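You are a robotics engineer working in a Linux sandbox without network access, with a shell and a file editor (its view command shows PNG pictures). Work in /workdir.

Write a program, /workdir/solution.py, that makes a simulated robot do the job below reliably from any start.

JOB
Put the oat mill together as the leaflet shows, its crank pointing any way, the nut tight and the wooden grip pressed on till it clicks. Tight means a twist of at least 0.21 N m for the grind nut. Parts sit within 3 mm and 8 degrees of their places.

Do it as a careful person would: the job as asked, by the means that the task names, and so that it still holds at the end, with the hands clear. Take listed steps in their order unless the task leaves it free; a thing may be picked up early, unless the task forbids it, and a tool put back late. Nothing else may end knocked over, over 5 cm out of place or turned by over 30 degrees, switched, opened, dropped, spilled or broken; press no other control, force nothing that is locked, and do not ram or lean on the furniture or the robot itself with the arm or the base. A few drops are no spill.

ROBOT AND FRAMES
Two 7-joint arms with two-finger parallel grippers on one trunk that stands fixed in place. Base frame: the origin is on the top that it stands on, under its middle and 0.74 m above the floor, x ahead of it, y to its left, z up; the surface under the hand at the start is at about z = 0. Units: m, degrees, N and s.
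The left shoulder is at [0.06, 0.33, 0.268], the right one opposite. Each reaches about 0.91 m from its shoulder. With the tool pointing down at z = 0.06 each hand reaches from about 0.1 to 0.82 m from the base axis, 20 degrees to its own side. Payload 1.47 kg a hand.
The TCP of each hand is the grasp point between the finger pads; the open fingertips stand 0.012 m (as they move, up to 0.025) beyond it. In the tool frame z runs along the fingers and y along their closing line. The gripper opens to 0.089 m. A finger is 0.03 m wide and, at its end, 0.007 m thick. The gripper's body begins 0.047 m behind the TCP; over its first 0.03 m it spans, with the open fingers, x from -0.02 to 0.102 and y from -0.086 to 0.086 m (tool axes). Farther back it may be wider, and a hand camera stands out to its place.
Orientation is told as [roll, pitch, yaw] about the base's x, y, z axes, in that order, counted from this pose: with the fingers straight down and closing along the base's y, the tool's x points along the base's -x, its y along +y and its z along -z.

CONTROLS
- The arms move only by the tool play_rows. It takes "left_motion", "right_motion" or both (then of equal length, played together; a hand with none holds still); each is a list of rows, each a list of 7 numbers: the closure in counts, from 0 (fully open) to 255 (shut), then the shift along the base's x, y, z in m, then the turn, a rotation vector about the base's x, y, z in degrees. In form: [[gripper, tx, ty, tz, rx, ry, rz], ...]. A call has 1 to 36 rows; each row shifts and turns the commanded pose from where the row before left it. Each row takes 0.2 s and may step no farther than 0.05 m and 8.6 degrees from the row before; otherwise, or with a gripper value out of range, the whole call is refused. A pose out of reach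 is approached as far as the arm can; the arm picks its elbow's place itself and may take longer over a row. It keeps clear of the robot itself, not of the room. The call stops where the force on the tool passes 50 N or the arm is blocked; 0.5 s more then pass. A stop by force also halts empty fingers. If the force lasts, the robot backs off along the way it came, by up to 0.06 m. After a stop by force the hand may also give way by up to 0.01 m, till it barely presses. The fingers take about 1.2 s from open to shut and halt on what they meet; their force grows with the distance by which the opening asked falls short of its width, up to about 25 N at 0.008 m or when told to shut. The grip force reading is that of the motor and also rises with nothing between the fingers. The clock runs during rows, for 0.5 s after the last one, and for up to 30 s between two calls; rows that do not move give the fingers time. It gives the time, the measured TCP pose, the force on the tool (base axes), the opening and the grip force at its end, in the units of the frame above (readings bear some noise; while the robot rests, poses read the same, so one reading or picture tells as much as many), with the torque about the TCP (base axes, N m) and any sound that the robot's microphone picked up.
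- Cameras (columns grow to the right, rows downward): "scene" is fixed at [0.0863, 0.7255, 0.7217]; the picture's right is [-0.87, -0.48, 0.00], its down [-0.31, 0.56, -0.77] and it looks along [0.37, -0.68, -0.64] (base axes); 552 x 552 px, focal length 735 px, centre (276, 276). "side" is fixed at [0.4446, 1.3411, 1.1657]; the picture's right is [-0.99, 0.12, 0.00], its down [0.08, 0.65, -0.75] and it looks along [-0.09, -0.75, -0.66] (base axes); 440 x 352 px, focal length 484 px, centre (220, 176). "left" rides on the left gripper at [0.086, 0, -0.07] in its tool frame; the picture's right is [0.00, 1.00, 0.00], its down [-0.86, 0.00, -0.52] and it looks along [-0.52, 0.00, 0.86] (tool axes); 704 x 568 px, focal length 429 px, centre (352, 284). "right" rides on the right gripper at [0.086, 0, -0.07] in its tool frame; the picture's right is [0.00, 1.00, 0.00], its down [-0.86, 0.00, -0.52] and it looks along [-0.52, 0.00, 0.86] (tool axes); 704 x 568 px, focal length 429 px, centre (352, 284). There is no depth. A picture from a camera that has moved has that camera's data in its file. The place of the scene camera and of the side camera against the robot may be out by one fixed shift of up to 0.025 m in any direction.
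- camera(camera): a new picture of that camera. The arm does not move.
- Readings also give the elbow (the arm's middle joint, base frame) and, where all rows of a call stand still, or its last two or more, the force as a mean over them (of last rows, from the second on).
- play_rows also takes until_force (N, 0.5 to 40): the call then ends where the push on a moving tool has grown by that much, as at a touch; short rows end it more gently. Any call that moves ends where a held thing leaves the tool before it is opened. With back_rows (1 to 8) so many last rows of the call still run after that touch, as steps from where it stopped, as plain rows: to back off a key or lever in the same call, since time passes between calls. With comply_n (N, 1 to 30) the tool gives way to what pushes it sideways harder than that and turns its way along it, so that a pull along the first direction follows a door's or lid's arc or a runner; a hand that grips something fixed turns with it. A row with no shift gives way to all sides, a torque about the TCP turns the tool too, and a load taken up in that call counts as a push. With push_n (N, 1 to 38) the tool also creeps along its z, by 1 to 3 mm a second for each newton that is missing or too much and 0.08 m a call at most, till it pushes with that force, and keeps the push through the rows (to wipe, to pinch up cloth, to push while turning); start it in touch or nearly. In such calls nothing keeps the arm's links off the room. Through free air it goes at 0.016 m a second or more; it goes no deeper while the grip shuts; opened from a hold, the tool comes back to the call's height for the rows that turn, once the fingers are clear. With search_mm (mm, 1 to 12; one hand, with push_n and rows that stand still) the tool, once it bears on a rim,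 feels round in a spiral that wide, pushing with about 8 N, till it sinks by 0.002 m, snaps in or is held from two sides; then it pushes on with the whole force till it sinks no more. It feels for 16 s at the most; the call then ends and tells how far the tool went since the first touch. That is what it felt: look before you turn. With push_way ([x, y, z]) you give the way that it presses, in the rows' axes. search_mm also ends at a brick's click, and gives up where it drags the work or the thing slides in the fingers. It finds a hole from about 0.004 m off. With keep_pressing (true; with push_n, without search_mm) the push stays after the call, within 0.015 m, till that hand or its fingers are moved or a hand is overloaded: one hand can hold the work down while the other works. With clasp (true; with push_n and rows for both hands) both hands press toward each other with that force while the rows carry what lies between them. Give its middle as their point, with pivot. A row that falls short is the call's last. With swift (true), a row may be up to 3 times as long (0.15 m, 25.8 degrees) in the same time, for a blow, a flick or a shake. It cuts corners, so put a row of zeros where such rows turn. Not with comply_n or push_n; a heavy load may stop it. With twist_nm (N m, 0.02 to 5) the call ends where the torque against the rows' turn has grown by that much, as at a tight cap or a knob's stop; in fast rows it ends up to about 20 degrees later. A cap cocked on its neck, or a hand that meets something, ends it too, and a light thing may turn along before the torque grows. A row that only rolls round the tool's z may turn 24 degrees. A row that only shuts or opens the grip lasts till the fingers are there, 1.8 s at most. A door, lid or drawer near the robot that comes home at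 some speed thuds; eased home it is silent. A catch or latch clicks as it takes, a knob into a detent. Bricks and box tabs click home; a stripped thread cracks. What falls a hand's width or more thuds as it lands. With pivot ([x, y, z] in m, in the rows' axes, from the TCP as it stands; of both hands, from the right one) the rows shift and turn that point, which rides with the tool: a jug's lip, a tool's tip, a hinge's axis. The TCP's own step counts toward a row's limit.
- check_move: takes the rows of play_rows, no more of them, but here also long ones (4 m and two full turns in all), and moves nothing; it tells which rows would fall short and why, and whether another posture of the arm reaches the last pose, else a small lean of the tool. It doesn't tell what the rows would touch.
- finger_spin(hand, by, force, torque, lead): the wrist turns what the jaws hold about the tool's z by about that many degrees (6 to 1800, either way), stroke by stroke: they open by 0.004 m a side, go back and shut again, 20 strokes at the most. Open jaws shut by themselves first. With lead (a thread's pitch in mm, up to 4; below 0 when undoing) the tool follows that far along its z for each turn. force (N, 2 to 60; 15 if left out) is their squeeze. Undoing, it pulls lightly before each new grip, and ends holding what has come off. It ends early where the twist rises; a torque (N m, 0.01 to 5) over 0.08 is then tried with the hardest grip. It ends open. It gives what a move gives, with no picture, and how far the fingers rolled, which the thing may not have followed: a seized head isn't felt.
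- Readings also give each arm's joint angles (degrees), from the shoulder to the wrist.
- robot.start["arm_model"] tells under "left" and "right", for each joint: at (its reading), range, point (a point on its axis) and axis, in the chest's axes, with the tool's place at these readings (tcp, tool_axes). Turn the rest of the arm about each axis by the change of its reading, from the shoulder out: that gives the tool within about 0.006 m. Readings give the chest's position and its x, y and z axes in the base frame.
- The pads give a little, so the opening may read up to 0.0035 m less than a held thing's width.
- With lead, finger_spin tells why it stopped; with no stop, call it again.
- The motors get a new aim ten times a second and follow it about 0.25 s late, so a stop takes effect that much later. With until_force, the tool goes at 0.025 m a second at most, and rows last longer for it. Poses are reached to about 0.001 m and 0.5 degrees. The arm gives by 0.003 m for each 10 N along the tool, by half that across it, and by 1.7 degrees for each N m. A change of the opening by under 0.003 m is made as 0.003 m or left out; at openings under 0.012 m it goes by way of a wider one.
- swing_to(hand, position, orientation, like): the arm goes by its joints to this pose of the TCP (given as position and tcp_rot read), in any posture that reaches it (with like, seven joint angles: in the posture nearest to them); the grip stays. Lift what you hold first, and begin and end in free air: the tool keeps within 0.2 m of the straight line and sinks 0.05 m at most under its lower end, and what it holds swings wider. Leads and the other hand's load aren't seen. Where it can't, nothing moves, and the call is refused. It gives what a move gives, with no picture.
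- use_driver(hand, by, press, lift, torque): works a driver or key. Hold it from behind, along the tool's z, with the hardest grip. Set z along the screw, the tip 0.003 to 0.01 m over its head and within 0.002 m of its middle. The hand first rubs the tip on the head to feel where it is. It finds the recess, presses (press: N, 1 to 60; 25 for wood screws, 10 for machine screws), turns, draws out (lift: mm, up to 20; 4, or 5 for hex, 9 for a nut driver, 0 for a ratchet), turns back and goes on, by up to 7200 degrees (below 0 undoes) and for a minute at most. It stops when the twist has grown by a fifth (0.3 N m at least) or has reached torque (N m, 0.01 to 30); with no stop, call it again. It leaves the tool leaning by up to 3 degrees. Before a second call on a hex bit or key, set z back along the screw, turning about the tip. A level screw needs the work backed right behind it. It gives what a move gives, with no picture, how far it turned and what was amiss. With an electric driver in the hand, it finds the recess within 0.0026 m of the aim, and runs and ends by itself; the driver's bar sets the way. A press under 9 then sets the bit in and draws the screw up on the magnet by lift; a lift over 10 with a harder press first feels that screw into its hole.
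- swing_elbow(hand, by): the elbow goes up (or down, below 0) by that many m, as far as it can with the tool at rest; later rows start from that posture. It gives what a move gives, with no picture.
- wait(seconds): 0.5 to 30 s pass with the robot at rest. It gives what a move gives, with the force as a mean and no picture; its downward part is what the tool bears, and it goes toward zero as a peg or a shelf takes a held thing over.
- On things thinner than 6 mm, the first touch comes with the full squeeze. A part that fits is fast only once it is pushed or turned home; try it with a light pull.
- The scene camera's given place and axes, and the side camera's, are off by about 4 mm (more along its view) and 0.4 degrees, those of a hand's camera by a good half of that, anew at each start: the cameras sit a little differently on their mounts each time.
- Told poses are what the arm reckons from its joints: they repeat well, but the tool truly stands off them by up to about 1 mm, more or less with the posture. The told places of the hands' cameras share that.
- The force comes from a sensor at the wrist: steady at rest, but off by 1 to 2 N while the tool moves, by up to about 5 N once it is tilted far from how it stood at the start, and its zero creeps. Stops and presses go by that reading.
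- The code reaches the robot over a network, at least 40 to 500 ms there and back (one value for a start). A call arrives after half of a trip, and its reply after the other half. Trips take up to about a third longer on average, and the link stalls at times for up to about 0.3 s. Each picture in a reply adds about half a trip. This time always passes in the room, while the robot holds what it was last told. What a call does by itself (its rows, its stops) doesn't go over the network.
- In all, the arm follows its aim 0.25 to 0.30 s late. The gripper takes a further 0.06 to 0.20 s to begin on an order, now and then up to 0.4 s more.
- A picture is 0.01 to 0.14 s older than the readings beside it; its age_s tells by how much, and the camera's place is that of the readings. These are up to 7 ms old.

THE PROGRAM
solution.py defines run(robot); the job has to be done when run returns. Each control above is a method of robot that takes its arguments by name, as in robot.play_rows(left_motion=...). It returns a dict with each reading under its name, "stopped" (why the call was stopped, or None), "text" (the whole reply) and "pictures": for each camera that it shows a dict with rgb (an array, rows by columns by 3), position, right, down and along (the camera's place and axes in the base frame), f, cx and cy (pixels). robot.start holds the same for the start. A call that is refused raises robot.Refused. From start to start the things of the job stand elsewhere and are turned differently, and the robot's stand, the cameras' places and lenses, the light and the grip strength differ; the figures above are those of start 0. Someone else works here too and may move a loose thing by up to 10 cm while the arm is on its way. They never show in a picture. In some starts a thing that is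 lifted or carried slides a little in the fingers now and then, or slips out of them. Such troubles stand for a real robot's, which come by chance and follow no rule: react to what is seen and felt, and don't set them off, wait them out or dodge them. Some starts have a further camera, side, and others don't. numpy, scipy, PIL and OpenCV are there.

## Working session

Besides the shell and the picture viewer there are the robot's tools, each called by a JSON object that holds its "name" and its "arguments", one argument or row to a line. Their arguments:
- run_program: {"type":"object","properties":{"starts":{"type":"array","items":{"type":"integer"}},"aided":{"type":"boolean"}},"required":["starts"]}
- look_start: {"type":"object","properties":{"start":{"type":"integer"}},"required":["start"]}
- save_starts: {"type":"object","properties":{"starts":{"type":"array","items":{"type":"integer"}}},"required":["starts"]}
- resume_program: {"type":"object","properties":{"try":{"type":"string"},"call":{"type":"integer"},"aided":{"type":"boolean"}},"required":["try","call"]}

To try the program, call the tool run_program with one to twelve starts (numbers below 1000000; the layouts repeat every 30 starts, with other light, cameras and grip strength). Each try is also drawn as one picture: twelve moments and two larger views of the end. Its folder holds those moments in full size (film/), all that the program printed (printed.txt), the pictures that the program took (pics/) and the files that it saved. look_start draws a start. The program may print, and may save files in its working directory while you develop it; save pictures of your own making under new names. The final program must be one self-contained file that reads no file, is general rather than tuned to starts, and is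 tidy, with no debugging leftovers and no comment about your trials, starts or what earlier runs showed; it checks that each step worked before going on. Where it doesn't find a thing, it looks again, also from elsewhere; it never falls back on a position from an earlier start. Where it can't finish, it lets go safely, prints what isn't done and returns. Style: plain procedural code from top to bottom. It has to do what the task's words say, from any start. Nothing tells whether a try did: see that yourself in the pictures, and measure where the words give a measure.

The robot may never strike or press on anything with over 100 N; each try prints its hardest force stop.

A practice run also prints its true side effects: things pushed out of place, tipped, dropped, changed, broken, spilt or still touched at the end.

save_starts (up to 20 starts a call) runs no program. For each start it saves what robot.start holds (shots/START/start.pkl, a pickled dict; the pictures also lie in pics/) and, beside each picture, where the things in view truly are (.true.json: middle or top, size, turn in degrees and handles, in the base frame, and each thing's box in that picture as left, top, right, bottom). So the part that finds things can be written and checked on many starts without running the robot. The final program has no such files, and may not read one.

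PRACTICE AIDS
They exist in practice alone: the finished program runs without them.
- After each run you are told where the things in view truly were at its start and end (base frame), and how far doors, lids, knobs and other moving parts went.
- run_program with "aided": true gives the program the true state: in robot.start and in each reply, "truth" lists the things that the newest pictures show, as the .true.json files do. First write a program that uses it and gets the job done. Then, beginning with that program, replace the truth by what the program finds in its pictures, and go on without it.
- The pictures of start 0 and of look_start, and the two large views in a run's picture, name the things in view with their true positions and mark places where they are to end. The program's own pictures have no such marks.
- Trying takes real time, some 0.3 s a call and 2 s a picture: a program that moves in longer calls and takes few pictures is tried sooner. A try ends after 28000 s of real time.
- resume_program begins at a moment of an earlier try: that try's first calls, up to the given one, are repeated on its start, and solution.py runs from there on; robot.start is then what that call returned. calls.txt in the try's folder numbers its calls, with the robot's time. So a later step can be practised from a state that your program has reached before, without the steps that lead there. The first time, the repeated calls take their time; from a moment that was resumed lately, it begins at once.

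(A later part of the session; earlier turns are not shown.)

View /workdir/v/a.png

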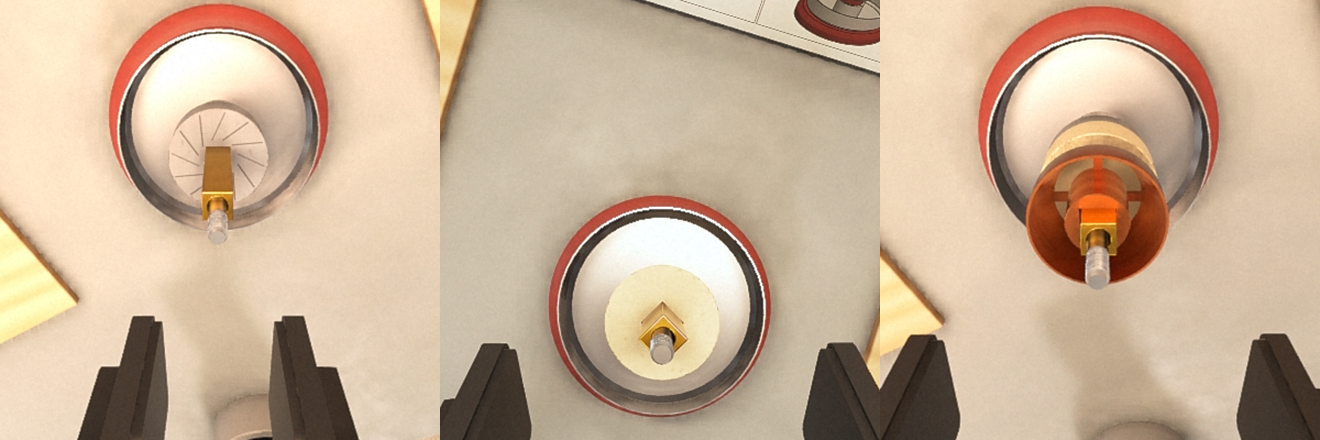

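```bash
cd /workdir && cp -r src src_run39 && cp solution.py release_run39.py && sed -n 1,400p src/p5_handle.py | grep -v '#DBG'
```

```text
# ---------------------------------------------------------------- looking round

OPEN_HAND, SHUT_HAND = hand_spheres(FULL_OPENING), hand_spheres(0)
SURVEY_VIEWS = ((0.33, -0.14, -90), (0.44, -0.28, 180), (0.33, -0.40, 90))
PARKING_VIEW = (0.3, -0.42, 90)


def go(robot, world, hand, routes, costs, balls, solids):
    """Swings to the beginning of the best route; gives its index, or None if there is none."""
    for _ in range(4):
        planned = plan(world, hand, routes, costs, balls, solids)
        if planned is None:
            return None
        if swing(robot, world, hand, planned[2]):
            return planned[1]
        check_hold(world)
    return None


def go_to_view(robot, world, hand, x, y, yaw, solids, height=0.42):
    """Puts the hand's camera over this place, looking down; y and yaw count as for the right hand."""
    set_opening(robot, world, hand, FULL_OPENING)
    rotations = [tool_rotation(SIDE[hand] * (yaw + off), 18) for off in (0, -10, 10, -25, 25)]
    routes = [[(np.array([x, SIDE[hand] * y, height]) - R @ CAMERA_ON_TOOL, R)] for R in rotations]
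    return go(robot, world, hand, routes, np.array([0, 0, 0, 0.5, 0.5]), OPEN_HAND, solids) is not None


def park(robot, world, hand):
    """Takes an empty hand up and to its own side."""
    for view, height in ((PARKING_VIEW, 0.6), (SURVEY_VIEWS[2], 0.42)):
        if hand not in world["parked"] and go_to_view(robot, world, hand, *view, solids_of(world), height):
            world["parked"].add(hand)


def survey(robot, world, hand, solids, aside=0.0):
    """Pictures of this hand's half of the table from three sides."""
    pictures = []
    for x, y, yaw in SURVEY_VIEWS:
        if go_to_view(robot, world, hand, x - abs(aside), y + aside, yaw, solids):
            pictures.append(take_picture(robot, world, hand))
    return pictures


def table_spots(world):
    middle = np.mean([position for position, _ in world["boards"]], 0)
    return grid((0.31, middle[1]), 0.35, 0.6, 0.004)


def look_round(robot, world):
    """Finds the room, the stand and the parts, and works out from them how the cameras sit on the hands."""
    unknown_room = fixed_solids() + [
        block((0.3, 0, 0.09), np.eye(3), (2, 2, 0.18)), block((0.75, 0, 0.1), np.eye(3), (0.35, 2, 0.36)),
        block((0.3, -1.0, 0.5), np.eye(3), (3, 1, 2)), block((1.15, 0, 0.5), np.eye(3), (1, 3, 2)),
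        block((0.9, 0, 1.2), np.eye(3), (1, 3, 1))]
    pictures = {hand: [] for hand in HANDS}
    for aside in (0.0, 0.05):
        for hand in HANDS:
            pictures[hand] += survey(robot, world, hand, unknown_room, aside)
        bodies = all(pictures.values()) and read_room(world, pictures)
        if bodies:
            break
    else:
        raise Trouble("the parts boards are not found")
    every = pictures["left"] + pictures["right"]
    for name in ("stand", "pan", "hopper", "runner", "bed", "crank", "sleeve", "nut", "collar", "grip"):
        score, pose = search(world, name, every, table_spots(world))
        if score > FAINT:
            world["poses"][name] = pose
        if score > 0.7 and is_level(pose):
            bodies.append({"form": PARTS[name]["form"], "pose": pose, "pictures": every,
                           "firm": stiffness((0.005, 0.005, 0.0001), (0.02, 0.02, 4))})
    fit(world, bodies, (0.002, 0.0015, 0.001), calibrate=True)
    bodies += [own_fingers(pictures[hand]) for hand in HANDS]
    fit(world, bodies, (0.004, 0.003, 0.003, 0.002, 0.0015, 0.001), calibrate=True)
    if "stand" not in world["poses"]:
        find_again(robot, world, "stand")


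def in_tool_frame(picture):
    return dict(picture, told=compose(invert(picture["tool"]), picture["told"]), tool=(np.zeros(3), np.eye(3)))


def own_fingers(pictures):
    """One hand's open fingers as a body to be fitted in that hand's pictures."""
    pictures = [dict(in_tool_frame(picture), fingers=0 * picture["fingers"]) for picture in pictures]
    return {"form": OPEN_FINGERS, "pose": (np.zeros(3), np.eye(3)), "pictures": pictures, "firm": stiffness(0.0002, 0.05)}


def stack_solids(world):
    """What has been put on the stand so far."""
    return [solid for name in world["mill"][1:] for solid in placed(PARTS[name]["solids"], world["poses"][name])]


def look_at_mill(world, pictures):
    """Brings the mill's place up to date; tells how far it has moved, or None if it isn't seen."""
    form = shape(FOOT, PAN_RIM, SHAFT) if "pan" in world["mill"] else PARTS["stand"]["form"]
    position, R = world["poses"]["stand"]
    spots = grid(position, 0.111, 0.111, 0.003)
    support, views = edge_support(world, pictures, form, spots, np.tile(R, (len(spots), 1, 1)), 0.002)
    support *= np.minimum(views / min(len(pictures), 2) / 0.5, 1)
    results = []
    for start, bonus in ((position, 0.1), (spots[np.argmax(support)], 0.0)):
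        body = {"form": form, "pose": (start, R), "pictures": pictures, "firm": stiffness((0.005, 0.005, 0.0003), 0.02)}
        fit(world, [body], [0.003, 0.002, 0.0015, 0.001])
        score, views = edge_support(world, pictures, form, body["pose"][0][None], R[None], 0.0006)
        results.append((score[0] * min(views[0] / 0.3, 1) + bonus, (body["pose"][0] - position) * (1, 1, 0)))
    score, moved = best_of(*results)
    if score < 0.3:
        return None
    for name in world["mill"]:
        world["poses"][name] = shifted(world["poses"][name], moved)
    return np.linalg.norm(moved)


def search_any_way(world, name, pictures, spots):
    """Looks for a part lying as usual, then on the shaft, then tumbled."""
    best = search(world, name, pictures, spots)
    if name != "stand" and "stand" in world["poses"]:
        score, pose = search_shaft(world, name, pictures)
        best = best_of(best, (score * (score > 0.5), pose))
    if best[0] < (0.8 if name == "crank" else 0.62):
        score, pose = search(world, name, pictures, spots, any_way=True)
        best = best_of(best, (score - 0.06 * (name != "crank"), pose))
    return best


def find_again(robot, world, name):
    """Surveys the table anew for a part that is not where it was."""
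    if name in world["poses"]:
        world["last seen"][name] = world["poses"].pop(name)[0]
    last = world["last seen"].get(name, EY if name in ("pan", "bed", "runner") else -EY)
    first = "left" if last[1] > 0 else "right"
    best = (0.0, None)
    for aside, enough in ((0.0, 0.6), (0.07, FAINT)):
        for hand in (first, other_hand(first)):
            park(robot, world, other_hand(hand))
            pictures = survey(robot, world, hand, solids_of(world) + [block((0.3, 0, 0), np.eye(3), (2, 2, 0.2))], aside)
            if name != "stand":
                look_at_mill(world, pictures)
            best = best_of(best, search_any_way(world, name, pictures, table_spots(world)))
            if best[0] > 0.68:
                break
        if best[0] > enough:
            world["poses"][name] = best[1]
            if on_shaft(world, name) and not (inspect(robot, world, name) and world["score"] > 0.5):
                give_up_lead(world, name)
            return
    world["false leads"].pop(name, None)
    raise Trouble("the %s is not found" % PARTS[name]["title"])


def look_at(world, name, pictures):
    """Brings a loose part's pose up to date from close pictures; tells how well it fits."""
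    known = world["poses"][name]
    for picture in pictures:
        picture["hidden by"] = []
    if on_shaft(world, name):
        look_at_mill(world, pictures)
        score, pose = search_shaft(world, name, pictures)
    else:
        score, pose = polish(world, name, pictures, known)
        if score < 0.7 or name == "grip" or name == "crank" and not is_level(pose):
            near = search(world, name, pictures, grid(middle_of(name, known), 0.012, 0.012, 0.003), name == "crank")
            score, pose = best_of((score, pose), near)
    if score < 0.55 and not on_shaft(world, name):
        wide = search_any_way(world, name, pictures, grid(middle_of(name, known), 0.13, 0.13, 0.004))
        far = wide[1] is not None and np.linalg.norm(middle_of(name, wide[1]) - middle_of(name, known)) > 0.025
        if wide[0] > max(score + 0.1 * far, 0.5 * far):
            score, pose = wide
    if score > FAINT:
        world["poses"][name] = pose
        if not on_shaft(world, name):
            world["poses"][name] = right_way_round(world, name, pictures, pose)
    return score


# ---------------------------------------------------------------- picking up and setting down

def width_of(name):
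    return 2 * PARTS[name]["held"][0]


def gape_for(name):
    return width_of(name) + 0.018


def holds_of(name):
    """Ways to hold a part: the tool's pose in the part's frame, the lean from the part's axis, and a cost."""
    _, low, high = PARTS[name]["held"]
    tip, line_of_touch = fingertip(width_of(name)), np.linspace(low, high, 25) - (low + high) / 2
    holds = []
    for lean in (*range(-180, -30, 10), *range(-30, 40, 5), *range(40, 180, 10)):
        R = tool_rotation(0, lean)
        for x in (-0.012, -0.009, -0.005, 0, 0.005, 0.009, 0.012):
            for depth in (-0.001, 0.001, 0.0028, 0.0045, 0.007, 0.01, 0.014):
                touch = np.array([x, 0, tip - depth]) + line_of_touch[:, None] * R[2]
                bite = np.mean((np.abs(touch[:, 0]) < 0.0118) & (touch[:, 2] < tip - 0.0025)) * (high - low)
                if bite > 0.002:
                    cost = 0.008 / bite + abs(x) * 40 + abs(depth - 0.01) * 25
                    holds.append(((EZ * (low + high) / 2 - R @ (x, 0, tip - depth), R), lean, cost))
    return holds


def room_for(tools, balls, solids):
    if not len(tools):
        return np.zeros(0)
    return hand_clearance(np.array([p for p, _ in tools]), np.array([R for _, R in tools]), balls, solids)


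def fitting_costs(world, name, holds):
    """What it costs to put the part into the mill with each hold; infinite where that won't do."""
    stack = [solid for below in world["mill"] for solid in placed(PARTS[below]["solids"][:3 if below != "crank" else 1],
                                                                  world["poses"][below])]
    seat = seat_of(world, name)
    room = room_for([compose(seat, hold) for hold, _, _ in holds], hand_spheres(width_of(name) + 0.008),
                    stack if name != "grip" else placed(PARTS["crank"]["solids"], world["poses"]["crank"]))
    leans = np.array([lean for _, lean, _ in holds])
    least, most = {"nut": (0, 0), "grip": (-10, 10), "sleeve": (-20, 30), "collar": (-35, 50)}.get(name, (-35, 40))
    fine = (room > 0.0015) & (leans >= least) & (leans <= most)
    if name == "nut":
        fine &= np.array([abs(hold[0][0]) < 0.001 for hold, _, _ in holds])
    return np.where(fine, np.maximum(leans / 40, -leans / 20) + np.maximum(0.005 - room, 0) * 300, np.inf)


def setting_tilts(name, holds, upside_down):
    """For each hold, the best tilt at which the part can be let go on the table, and what that costs."""
    costs, tilts = np.full(len(holds), np.inf), np.zeros(len(holds))
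    limit = {"collar": 42, "bed": 30, "runner": 30, "nut": 24, "hopper": 24, "sleeve": 6}.get(name, 18)
    choices = [(tilt, 5.5 + (2 * tilt / limit) ** 2) for tilt in range(-limit, limit + 1, 6)]
    if upside_down and name == "crank":
        choices += [(-68, 10), (-72, 11), (-76, 13)]
    elif upside_down:
        choices += [(s * tilt, 10 + ((tilt - 90) / 15) ** 2) for s in (-1, 1) for tilt in (75, 90, 100, 110)]
    for tilt, cost in choices:
        R = turn(EY, tilt)
        pose = (-EZ * (hull_of(name) @ R[2]).min(), R)
        room = room_for([compose(pose, hold) for hold, _, _ in holds], hand_spheres(width_of(name)), fixed_solids()[:1])
        leans = np.array([wrap(lean + tilt) for _, lean, _ in holds])
        total = cost + ((leans - 8) / 45) ** 4 + np.where((room > 0.0012) & (leans > -45) & (leans < 62), 0, np.inf)
        tilts[total < costs], costs = tilt, np.minimum(costs, total)
    return tilts, costs


def way_up(R):
    """The direction nearest to the vertical in which open fingers come away from what is between them."""
    return unit(EZ - R[:, 1] * R[2, 1])


def holds_at(world, name, pose):
    """The holds of a part in this pose that the hand can take from above and that lead on."""
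    holds = holds_of(name)
    fitting = fitting_costs(world, name, holds)
    setting = setting_tilts(name, holds, bool(pose[1][2, 2] < -0.35))[1]
    if name == "nut" and not is_level(pose):
        fitting[:] = np.inf
    useful = [(hold, fit_cost, set_cost) for hold, fit_cost, set_cost in zip(holds, fitting, setting)
              if min(fit_cost, set_cost) < np.inf]
    options = []
    spins = {"sleeve": range(0, 360, 90), "crank": (0, -18, 18) + (180, 162, 198) * bool(pose[1][2, 2] > 0)}
    for spin in spins.get(name, range(0, 360, 15)):
        frame = compose(pose, (np.zeros(3), turn(EZ, spin)))
        for (hold, lean, cost), fit_cost, set_cost in useful:
            tool = compose(frame, hold)
            if tool[1][2, 2] < -0.45 and abs(tool[1][2, 1]) < 0.45:
                cost += min(fit_cost, set_cost) + abs(tool[1][2, 1]) * 2 + max(tool[1][2, 2] + 0.85, 0) * 3
                cost += 2.0 * (name == "crank" and spin % 180 != 0)
                options.append({"tool": tool, "cost": cost, "direct": fit_cost <= set_cost, "pose": pose,
                                "kind": (spin, lean, pose is world["poses"][name])})
    return options


def grasps_for(world, name):
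    """Tool poses that take the part where it lies, with their costs, and whether each can put it straight into the mill."""
    pose, others = world["poses"][name], solids_of(world, name)
    poses = [pose] + [turned_over(name, pose)] * (name in REVERSIBLE)
    options = [option for way in poses if len(poses) == 1 or way[1][2, 2] > -0.5 for option in holds_at(world, name, way)]
    shut = room_for([option["tool"] for option in options], hand_spheres(width_of(name)), others)
    options, shut = [option for option, room in zip(options, shut) if room > 0.0012], shut[shut > 0.0012]
    tools = [option["tool"] for option in options]
    floors = [solid for solid in others if is_floor(solid)]
    around = [solid for solid in solids_of(world) if not is_floor(solid)]
    best = {}
    for margin, handicap in ((0.018, 0.0), (0.009, 2.0)):
        gaping = hand_spheres(width_of(name) + margin)
        room = np.min([room_for([shifted(tool, way_up(tool[1]) * up) for tool in tools], gaping, around)
                       for up in (0, 0.012, 0.025, 0.045, 0.07)], 0)
        low = np.minimum(shut, room_for(tools, gaping, floors))
        crowding = np.maximum(0.006 - room, 0) * 400 + np.maximum(0.0025 - low, 0) * 250 + handicap
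        crowding += np.maximum(0.005 - room_for(tools, gaping, world["cloth"]), 0) * 120
        for option, extra in zip(options, np.where((room > 0.001) & (low > 0.0012), crowding, np.inf)):
            if option["cost"] + extra < best.get(option["kind"], {"cost": np.inf})["cost"]:
                best[option["kind"]] = dict(option, cost=option["cost"] + extra, gape=width_of(name) + margin)
        if len(best) > 20:
            break
    least = min((option["cost"] for option in best.values()), default=0)
    return [dict(option, least=least) for option in best.values()]


def lift_for(world, name):
    """How far a part is raised straight up before the arm swings."""
    return SHAFT_TIP + 0.015 - world["poses"][name][0][2] if on_shaft(world, name) else 0.085


def go_over(robot, world, name):
    """Brings the better hand over the part; gives that hand and the grasp that it has in view, or None."""
    grasps = grasps_for(world, name)
    if not grasps:
        return None
    lift = max(lift_for(world, name), 0.06)
    routes = [[over(grasp, up) for up in (lift, lift / 2, 0)] for grasp in grasps]
    costs = np.array([grasp["cost"] + sum(3.0 for _, tool in world["misses"] if are_alike(tool, grasp["tool"]))
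                      for grasp in grasps])
    solids = solids_of(world)
    near, far = hands_for(world, name)
    choice = None
    for hand, opening, handicap in ((near, FULL_OPENING, 0.0), (near, gape_for(name), 0.5), (far, FULL_OPENING, 2.0)):
        handicap += sum(1.0 for missed_by, _ in world["misses"] if missed_by == hand)
        if choice is None or choice[0] > costs.min() + handicap + 2.5:
            park(robot, world, other_hand(hand))
            planned = plan(world, hand, routes, costs + handicap, hand_spheres(opening), solids)
            if planned and (choice is None or planned[0] < choice[0]):
                choice = (*planned, hand, opening)
    if choice is None:
        return None
    _, index, path, hand, opening = choice
    park(robot, world, other_hand(hand))
    set_opening(robot, world, hand, opening)
    path = joint_path(world, hand, path[-1], hand_spheres(opening), solids)
    if not path or not swing(robot, world, hand, path):
        world["misses"].append((hand, grasps[index]["tool"]))
        raise Trouble("the arm does not get over the %s" % PARTS[name]["title"])
    return hand, grasps[index]


def are_alike(tool, other):
    change = difference(tool, other)
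    return np.linalg.norm(change[:3]) < 0.02 and np.linalg.norm(change[3:]) < 0.3


def same_grasp(world, name, grasp):
    """The grasp that is most like a planned one, now that the part is known better; None if there is none."""
    grasps = grasps_for(world, name)
    alike = [other for other in grasps if are_alike(other["tool"], grasp["tool"]) and other["cost"] < grasp["cost"] + 2.5]
    if not alike or grasps[0]["least"] < grasp["least"] - 3:
        return None
    return min(alike, key=lambda other: other["cost"] + np.linalg.norm(difference(other["tool"], grasp["tool"])[3:]) * 5)


def over(grasp, up):
    return shifted(grasp["tool"], way_up(grasp["tool"][1]) * up)


def is_level(pose):
    return pose[1][2, 2] > 0.9999


def hands_for(world, name):
    """Both hands, the one on a part's side first."""
    return HANDS if world["poses"][name][0][1] > 0 else HANDS[::-1]


def inspect(robot, world, name):
    """Close pictures of a part from both of its ends; none if it isn't there."""
    views = list(itertools.product(range(-80, 81, 20), (0, 15, 30), (0.085, 0.13, 0.19)))
    costs = np.array([abs(off) / 40 + lean / 20 + distance * 40 for off, lean, distance in views])
    pictures, looked = [], False
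    for hand in hands_for(world, name):
        park(robot, world, other_hand(hand))
        facing = heading(world["poses"][name][1][:, 2])
        for end in (0, 180):
            middle, solids = middle_of(name, world["poses"][name]), solids_of(world)
            rotations = [tool_rotation(facing + end + off, lean) for off, lean, _ in views]
            tools = [(middle - R[:, 2] * view[2], R) for R, view in zip(rotations, views)]
            free = np.flatnonzero(room_for(tools, OPEN_HAND, solids) > 0.012)
            if len(free) and go(robot, world, hand, [[tools[k]] for k in free], costs[free], OPEN_HAND, solids) is not None:
                set_opening(robot, world, hand, FULL_OPENING)
                pictures, looked = still_true(world, name, pictures, take_picture(robot, world, hand)), True
        if looked:
            break
    return pictures


def still_true(world, name, pictures, new):
    """Looks at a part in a new picture and those of the earlier ones in which it lies at the same place."""
    if pictures:
        known = world["poses"][name]
        score = look_at(world, name, pictures + [new])
        if min(merit_of(world, name, [picture], world["poses"][name]) for picture in pictures + [new]) > max(0.5 * score, 0.25):
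            world["score"] = score
            return pictures + [new]
        world["poses"][name] = known
    world["score"] = look_at(world, name, [new])
```

{"name": "run_program", "arguments": {
  "starts": [234,235,236,237,238,239,240,241]
}}

```text
start 234: the program ran to its end; ended at 1700 s after 567 calls; force stops 0; side effects: none; picture: runs/040_start234/film.png
truly, at the start (base frame, m): mill stand middle [0.404, 0.142, 0.085], turned -107.0 degrees; flour pan middle [0.484, 0.431, 0.023], turned -166.0 degrees; grey bed stone middle [0.323, 0.305, 0.019], turned -90.0 degrees; square drive sleeve middle [0.468, -0.245, 0.044], turned -90.0 degrees; beige runner stone middle [0.24, 0.329, 0.011], turned 29.0 degrees; copper hopper middle [0.394, -0.146, 0.026], turned -116.0 degrees; black crank middle [0.468, -0.124, 0.033], turned -90.0 degrees; white collar middle [0.161, -0.128, 0.005], turned -118.0 degrees; grind nut middle [0.234, -0.194, 0.008], turned 23.0 degrees; wooden grip middle [0.42, -0.281, 0.023], turned 134.0 degrees; oat mill leaflet middle [0.633, 0.095, 0.133], turned -91.0 degrees; parts board middle [0.393, 0.375, 0.005], turned -90.0 degrees; parts board middle [0.393, -0.175, 0.013], turned -90.0 degrees
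truly, at the end (base frame, m): mill stand middle [0.404, 0.143, 0.085], turned -107.0 degrees; flour pan middle [0.404, 0.143, 0.031], turned 165.0 degrees; grey bed stone middle [0.404, 0.143, 0.065], turned -134.0 degrees; square drive sleeve middle [0.404, 0.142, 0.108], turned -21.0 degrees; beige runner stone middle [0.404, 0.142, 0.085], turned -25.0 degrees; copper hopper middle [0.404, 0.142, 0.112], turned -24.0 degrees; black crank middle [0.432, 0.132, 0.14], turned -21.0 degrees; white collar middle [0.404, 0.143, 0.148], turned -76.0 degrees; grind nut middle [0.404, 0.143, 0.16], turned -27.0 degrees; wooden grip middle [0.466, 0.119, 0.151], turned -83.0 degrees
Mishap: the black crank is not in the fingers
Mishap: the fingers can't get round the black crank
Mishap: the fingers can't get round the black crank
Mishap: the fingers can't get round the black crank
Mishap: the fingers can't get round the black crank
Mishap: the fingers can't get round the black crank
Mishap: the fingers can't get round the black crank
The oat mill is put together.

start 235: the program ran to its end; ended at 989 s after 385 calls; force stops 0; side effects: none; picture: runs/040_start235/film.png
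truly, at the start (base frame, m): mill stand middle [0.412, 0.129, 0.085], turned -179.0 degrees; flour pan middle [0.401, 0.465, 0.023], turned -140.0 degrees; grey bed stone middle [0.311, 0.328, 0.019], turned -95.0 degrees; square drive sleeve middle [0.479, -0.252, 0.044], turned -88.0 degrees; beige runner stone middle [0.234, 0.394, 0.011], turned -70.0 degrees; copper hopper middle [0.397, -0.183, 0.026], turned -177.0 degrees; black crank middle [0.475, -0.131, 0.033], turned -88.0 degrees; white collar middle [0.308, -0.159, 0.015], turned 128.0 degrees; grind nut middle [0.246, -0.193, 0.008], turned -99.0 degrees; wooden grip middle [0.328, -0.292, 0.023], turned 145.0 degrees; parts board middle [0.388, 0.391, 0.005], turned -95.0 degrees; oat mill leaflet middle [0.645, 0.101, 0.133], turned -91.0 degrees; parts board middle [0.402, -0.185, 0.013], turned -88.0 degrees
truly, at the end (base frame, m): mill stand middle [0.412, 0.129, 0.085], turned -179.0 degrees; flour pan middle [0.413, 0.13, 0.031], turned 164.0 degrees; grey bed stone middle [0.412, 0.128, 0.065], turned -161.0 degrees; square drive sleeve middle [0.413, 0.129, 0.108], turned -30.0 degrees; beige runner stone middle [0.412, 0.129, 0.085], turned -117.0 degrees; copper hopper middle [0.413, 0.129, 0.112], turned -119.0 degrees; black crank middle [0.438, 0.115, 0.14], turned -30.0 degrees; white collar middle [0.412, 0.128, 0.148], turned 155.0 degrees; grind nut middle [0.412, 0.129, 0.16], turned 49.0 degrees; wooden grip middle [0.47, 0.096, 0.151], turned -34.0 degrees
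Mishap: the wooden grip is not in the fingers
The oat mill is put together.

start 236: the program ran to its end; ended at 923 s after 407 calls; force stops 0; side effects: none; picture: runs/040_start236/film.png
truly, at the start (base frame, m): mill stand middle [0.324, -0.076, 0.085], turned 104.0 degrees; flour pan middle [0.379, 0.227, 0.023], turned -73.0 degrees; grey bed stone middle [0.254, 0.187, 0.019], turned 10.0 degrees; square drive sleeve middle [0.427, -0.382, 0.044], turned -85.0 degrees; beige runner stone middle [0.244, 0.26, 0.021], turned 14.0 degrees; copper hopper middle [0.288, -0.429, 0.026], turned 45.0 degrees; black crank middle [0.417, -0.261, 0.033], turned -85.0 degrees; white collar middle [0.219, -0.282, 0.012], turned -84.0 degrees; grind nut middle [0.253, -0.33, 0.018], turned -143.0 degrees; wooden grip middle [0.469, -0.402, 0.023], turned -72.0 degrees; parts board middle [0.347, -0.318, 0.013], turned -85.0 degrees; oat mill leaflet middle [0.594, -0.057, 0.133], turned -90.0 degrees; parts board middle [0.332, 0.255, 0.005], turned -81.0 degrees; teal washcloth middle [0.305, -0.53, 0.023], its own corners [[0.3, -0.539, 0.003], [0.413, -0.552, 0.005], [0.354, -0.583, 0.036], [0.176, -0.557, 0.003]], 26% lying open
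truly, at the end (base frame, m): mill stand middle [0.324, -0.077, 0.085], turned 104.0 degrees; flour pan middle [0.324, -0.077, 0.031], turned -118.0 degrees; grey bed stone middle [0.325, -0.076, 0.065], turned -62.0 degrees; square drive sleeve middle [0.324, -0.077, 0.108], turned -62.0 degrees; beige runner stone middle [0.324, -0.078, 0.085], turned 28.0 degrees; copper hopper middle [0.325, -0.077, 0.112], turned 119.0 degrees; black crank middle [0.338, -0.103, 0.14], turned -62.0 degrees; white collar middle [0.324, -0.077, 0.148], turned -99.0 degrees; grind nut middle [0.324, -0.077, 0.16], turned -56.0 degrees; wooden grip middle [0.356, -0.136, 0.151], turned 23.0 degrees; bath bomb press leaflet middle [0.592, 0.4, 0.893], turned -90.0 degrees
The oat mill is put together.

start 237: the program ran to its end; ended at 938 s after 399 calls; force stops 0; side effects: none; picture: runs/040_start237/film.png
truly, at the start (base frame, m): mill stand middle [0.247, -0.026, 0.085], turned -47.0 degrees; flour pan middle [0.453, 0.296, 0.023], turned -8.0 degrees; grey bed stone middle [0.237, 0.19, 0.019], turned -176.0 degrees; square drive sleeve middle [0.418, -0.395, 0.044], turned -90.0 degrees; beige runner stone middle [0.199, 0.287, 0.011], turned -155.0 degrees; copper hopper middle [0.343, -0.215, 0.026], turned -77.0 degrees; black crank middle [0.418, -0.274, 0.033], turned -90.0 degrees; white collar middle [0.218, -0.37, 0.011], turned 30.0 degrees; grind nut middle [0.23, -0.257, 0.018], turned 145.0 degrees; wooden grip middle [0.272, -0.414, 0.023], turned -42.0 degrees; parts board middle [0.346, 0.237, 0.005], turned -93.0 degrees; oat mill leaflet middle [0.595, -0.054, 0.133], turned -90.0 degrees; parts board middle [0.343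, -0.325, 0.013], turned -90.0 degrees
truly, at the end (base frame, m): mill stand middle [0.247, -0.026, 0.085], turned -47.0 degrees; flour pan middle [0.246, -0.026, 0.031], turned -28.0 degrees; grey bed stone middle [0.247, -0.027, 0.065], turned -159.0 degrees; square drive sleeve middle [0.247, -0.026, 0.108], turned -19.0 degrees; beige runner stone middle [0.247, -0.026, 0.085], turned 74.0 degrees; copper hopper middle [0.247, -0.026, 0.112], turned -19.0 degrees; black crank middle [0.274, -0.037, 0.14], turned -22.0 degrees; white collar middle [0.247, -0.026, 0.148], turned -25.0 degrees; grind nut middle [0.247, -0.026, 0.16], turned -120.0 degrees; wooden grip middle [0.308, -0.051, 0.151], turned 19.0 degrees; bath bomb press leaflet middle [0.592, 0.4, 0.893], turned -90.0 degrees
The oat mill is put together.

start 238: the program ran to its end; ended at 907 s after 380 calls; force stops 0; side effects: none; picture: runs/040_start238/film.png
truly, at the start (base frame, m): mill stand middle [0.313, -0.064, 0.085], turned 3.0 degrees; flour pan middle [0.445, 0.286, 0.023], turned 157.0 degrees; grey bed stone middle [0.189, 0.208, 0.009], turned -123.0 degrees; square drive sleeve middle [0.418, -0.395, 0.044], turned -90.0 degrees; beige runner stone middle [0.272, 0.253, 0.021], turned -91.0 degrees; copper hopper middle [0.34, -0.294, 0.026], turned 73.0 degrees; black crank middle [0.418, -0.274, 0.033], turned -90.0 degrees; white collar middle [0.214, -0.294, 0.01], turned -158.0 degrees; grind nut middle [0.262, -0.344, 0.018], turned -135.0 degrees; wooden grip middle [0.276, -0.406, 0.023], turned 22.0 degrees; oat mill leaflet middle [0.588, -0.025, 0.133], turned -89.0 degrees; parts board middle [0.347, 0.221, 0.005], turned -91.0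 degrees; parts board middle [0.343, -0.325, 0.013], turned -90.0 degrees; teal washcloth middle [0.305, -0.53, 0.023], its own corners [[0.3, -0.539, 0.003], [0.413, -0.552, 0.005], [0.354, -0.583, 0.036], [0.176, -0.557, 0.003]], 26% lying open
truly, at the end (base frame, m): mill stand middle [0.313, -0.064, 0.085], turned 3.0 degrees; flour pan middle [0.313, -0.064, 0.031], turned 38.0 degrees; grey bed stone middle [0.313, -0.065, 0.065], turned -63.0 degrees; square drive sleeve middle [0.313, -0.064, 0.108], turned 60.0 degrees; beige runner stone middle [0.313, -0.065, 0.085], turned -120.0 degrees; copper hopper middle [0.313, -0.064, 0.112], turned 152.0 degrees; black crank middle [0.338, -0.078, 0.14], turned -29.0 degrees; white collar middle [0.312, -0.064, 0.148], turned -44.0 degrees; grind nut middle [0.313, -0.064, 0.16], turned 151.0 degrees; wooden grip middle [0.371, -0.096, 0.151], turned 175.0 degrees
The oat mill is put together.

start 239: the program ran to its end; ended at 1167 s after 523 calls; force stops 0; side effects: none; picture: runs/040_start239/film.png
truly, at the start (base frame, m): mill stand middle [0.361, -0.097, 0.085], turned 109.0 degrees; flour pan middle [0.471, 0.221, 0.023], turned 69.0 degrees; grey bed stone middle [0.237, 0.172, 0.009], turned 12.0 degrees; square drive sleeve middle [0.468, -0.445, 0.044], turned -90.0 degrees; beige runner stone middle [0.322, 0.21, 0.021], turned -100.0 degrees; copper hopper middle [0.404, -0.454, 0.026], turned 3.0 degrees; black crank middle [0.468, -0.324, 0.033], turned -90.0 degrees; white collar middle [0.194, -0.331, 0.005], turned 133.0 degrees; grind nut middle [0.265, -0.316, 0.013], turned -142.0 degrees; wooden grip middle [0.299, -0.427, 0.023], turned -35.0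 degrees; teal washcloth middle [0.355, -0.58, 0.023], its own corners [[0.35, -0.589, 0.003], [0.463, -0.602, 0.005], [0.404, -0.633, 0.036], [0.226, -0.607, 0.003]], 26% lying open; parts board middle [0.39, 0.168, 0.005], turned -100.0 degrees; parts board middle [0.393, -0.375, 0.013], turned -90.0 degrees; oat mill leaflet middle [0.653, -0.095, 0.133], turned -90.0 degrees
truly, at the end (base frame, m): mill stand middle [0.361, -0.097, 0.085], turned 109.0 degrees; flour pan middle [0.361, -0.096, 0.031], turned 23.0 degrees; grey bed stone middle [0.361, -0.096, 0.065], turned 71.0 degrees; square drive sleeve middle [0.361, -0.097, 0.107], turned -45.0 degrees; beige runner stone middle [0.361, -0.097, 0.085], turned -136.0 degrees; copper hopper middle [0.361, -0.097, 0.112], turned 45.0 degrees; black crank middle [0.381, -0.117, 0.14], turned -45.0 degrees; white collar middle [0.36, -0.097, 0.148], turned 151.0 degrees; grind nut middle [0.361, -0.097, 0.16], turned -6.0 degrees; wooden grip middle [0.407, -0.143, 0.151], turned -22.0 degrees
Mishap: the flour pan is not in the fingers
Mishap: the wooden grip is not in the fingers
Mishap: the wooden grip is not in the fingers
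Mishap: the wooden grip is not in the fingers
The oat mill is put together.

start 240: the program ran to its end; ended at 987 s after 414 calls; force stops 0; side effects: none; picture: runs/040_start240/film.png
truly, at the start (base frame, m): mill stand middle [0.413, -0.018, 0.085], turned -164.0 degrees; flour pan middle [0.452, 0.319, 0.023], turned -166.0 degrees; grey bed stone middle [0.312, 0.207, 0.019], turned -100.0 degrees; square drive sleeve middle [0.468, -0.345, 0.044], turned -90.0 degrees; beige runner stone middle [0.244, 0.258, 0.016], turned -24.0 degrees; copper hopper middle [0.404, -0.252, 0.026], turned 166.0 degrees; black crank middle [0.468, -0.224, 0.033], turned -90.0 degrees; white collar middle [0.31, -0.204, 0.015], turned 120.0 degrees; grind nut middle [0.264, -0.322, 0.011], turned 150.0 degrees; wooden grip middle [0.494, -0.117, 0.013], turned 76.0 degrees; parts board middle [0.393, -0.275, 0.013], turned -90.0 degrees; parts board middle [0.393, 0.263, 0.005], turned -100.0 degrees; teal washcloth middle [0.355, -0.48, 0.023], its own corners [[0.35, -0.489, 0.003], [0.463, -0.502, 0.005], [0.404, -0.533, 0.036], [0.226, -0.507, 0.003]], 26% lying open; oat mill leaflet middle [0.643, 0.0, 0.133], turned -90.0 degrees
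truly, at the end (base frame, m): mill stand middle [0.413, -0.018, 0.085], turned -164.0 degrees; flour pan middle [0.414, -0.018, 0.031], turned 149.0 degrees; grey bed stone middle [0.414, -0.018, 0.065], turned -180.0 degrees; square drive sleeve middle [0.414, -0.017, 0.108], turned -47.0 degrees; beige runner stone middle [0.413, -0.017, 0.085], turned 42.0 degrees; copper hopper middle [0.414, -0.018, 0.112], turned -137.0 degrees; black crank middle [0.433, -0.039, 0.14], turned -47.0 degrees; white collar middle [0.414, -0.018, 0.148], turned 149.0 degrees; grind nut middle [0.413, -0.018, 0.16], turned -5.0 degrees; wooden grip middle [0.458, -0.066, 0.151], turned -112.0 degrees
The oat mill is put together.

start 241: the program ran to its end; ended at 1007 s after 456 calls; force stops 0; side effects: none; picture: runs/040_start241/film.png
truly, at the start (base frame, m): mill stand middle [0.216, -0.03, 0.085], turned 72.0 degrees; flour pan middle [0.339, 0.374, 0.023], turned 111.0 degrees; grey bed stone middle [0.18, 0.204, 0.019], turned -13.0 degrees; square drive sleeve middle [0.368, -0.345, 0.044], turned -90.0 degrees; beige runner stone middle [0.198, 0.3, 0.021], turned -80.0 degrees; copper hopper middle [0.288, -0.215, 0.026], turned -90.0 degrees; black crank middle [0.368, -0.224, 0.033], turned -90.0 degrees; white collar middle [0.101, -0.243, 0.005], turned 102.0 degrees; grind nut middle [0.19, -0.276, 0.018], turned 57.0 degrees; wooden grip middle [0.34, -0.424, 0.017], turned -107.0 degrees; oat mill leaflet middle [0.55, -0.03, 0.133], turned -90.0 degrees; parts board middle [0.293, -0.275, 0.013], turned -90.0 degrees; parts board middle [0.277, 0.283, 0.005], turned -80.0 degrees; teal washcloth middle [0.255, -0.48,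 0.023], its own corners [[0.25, -0.489, 0.003], [0.363, -0.502, 0.005], [0.303, -0.533, 0.036], [0.126, -0.507, 0.003]], 26% lying open
truly, at the end (base frame, m): mill stand middle [0.216, -0.03, 0.085], turned 72.0 degrees; flour pan middle [0.216, -0.03, 0.031], turned -118.0 degrees; grey bed stone middle [0.216, -0.03, 0.065], turned 31.0 degrees; square drive sleeve middle [0.217, -0.031, 0.108], turned -31.0 degrees; beige runner stone middle [0.216, -0.031, 0.085], turned -31.0 degrees; copper hopper middle [0.217, -0.031, 0.112], turned -30.0 degrees; black crank middle [0.241, -0.046, 0.14], turned -33.0 degrees; white collar middle [0.217, -0.031, 0.148], turned 111.0 degrees; grind nut middle [0.216, -0.03, 0.16], turned -42.0 degrees; wooden grip middle [0.272, -0.067, 0.151], turned -7.0 degrees; bath bomb press leaflet middle [0.542, 0.45, 0.893], turned -90.0 degrees
Mishap: the fingers can't get round the white collar
Mishap: the fingers can't get round the white collar
The oat mill is put together.
```

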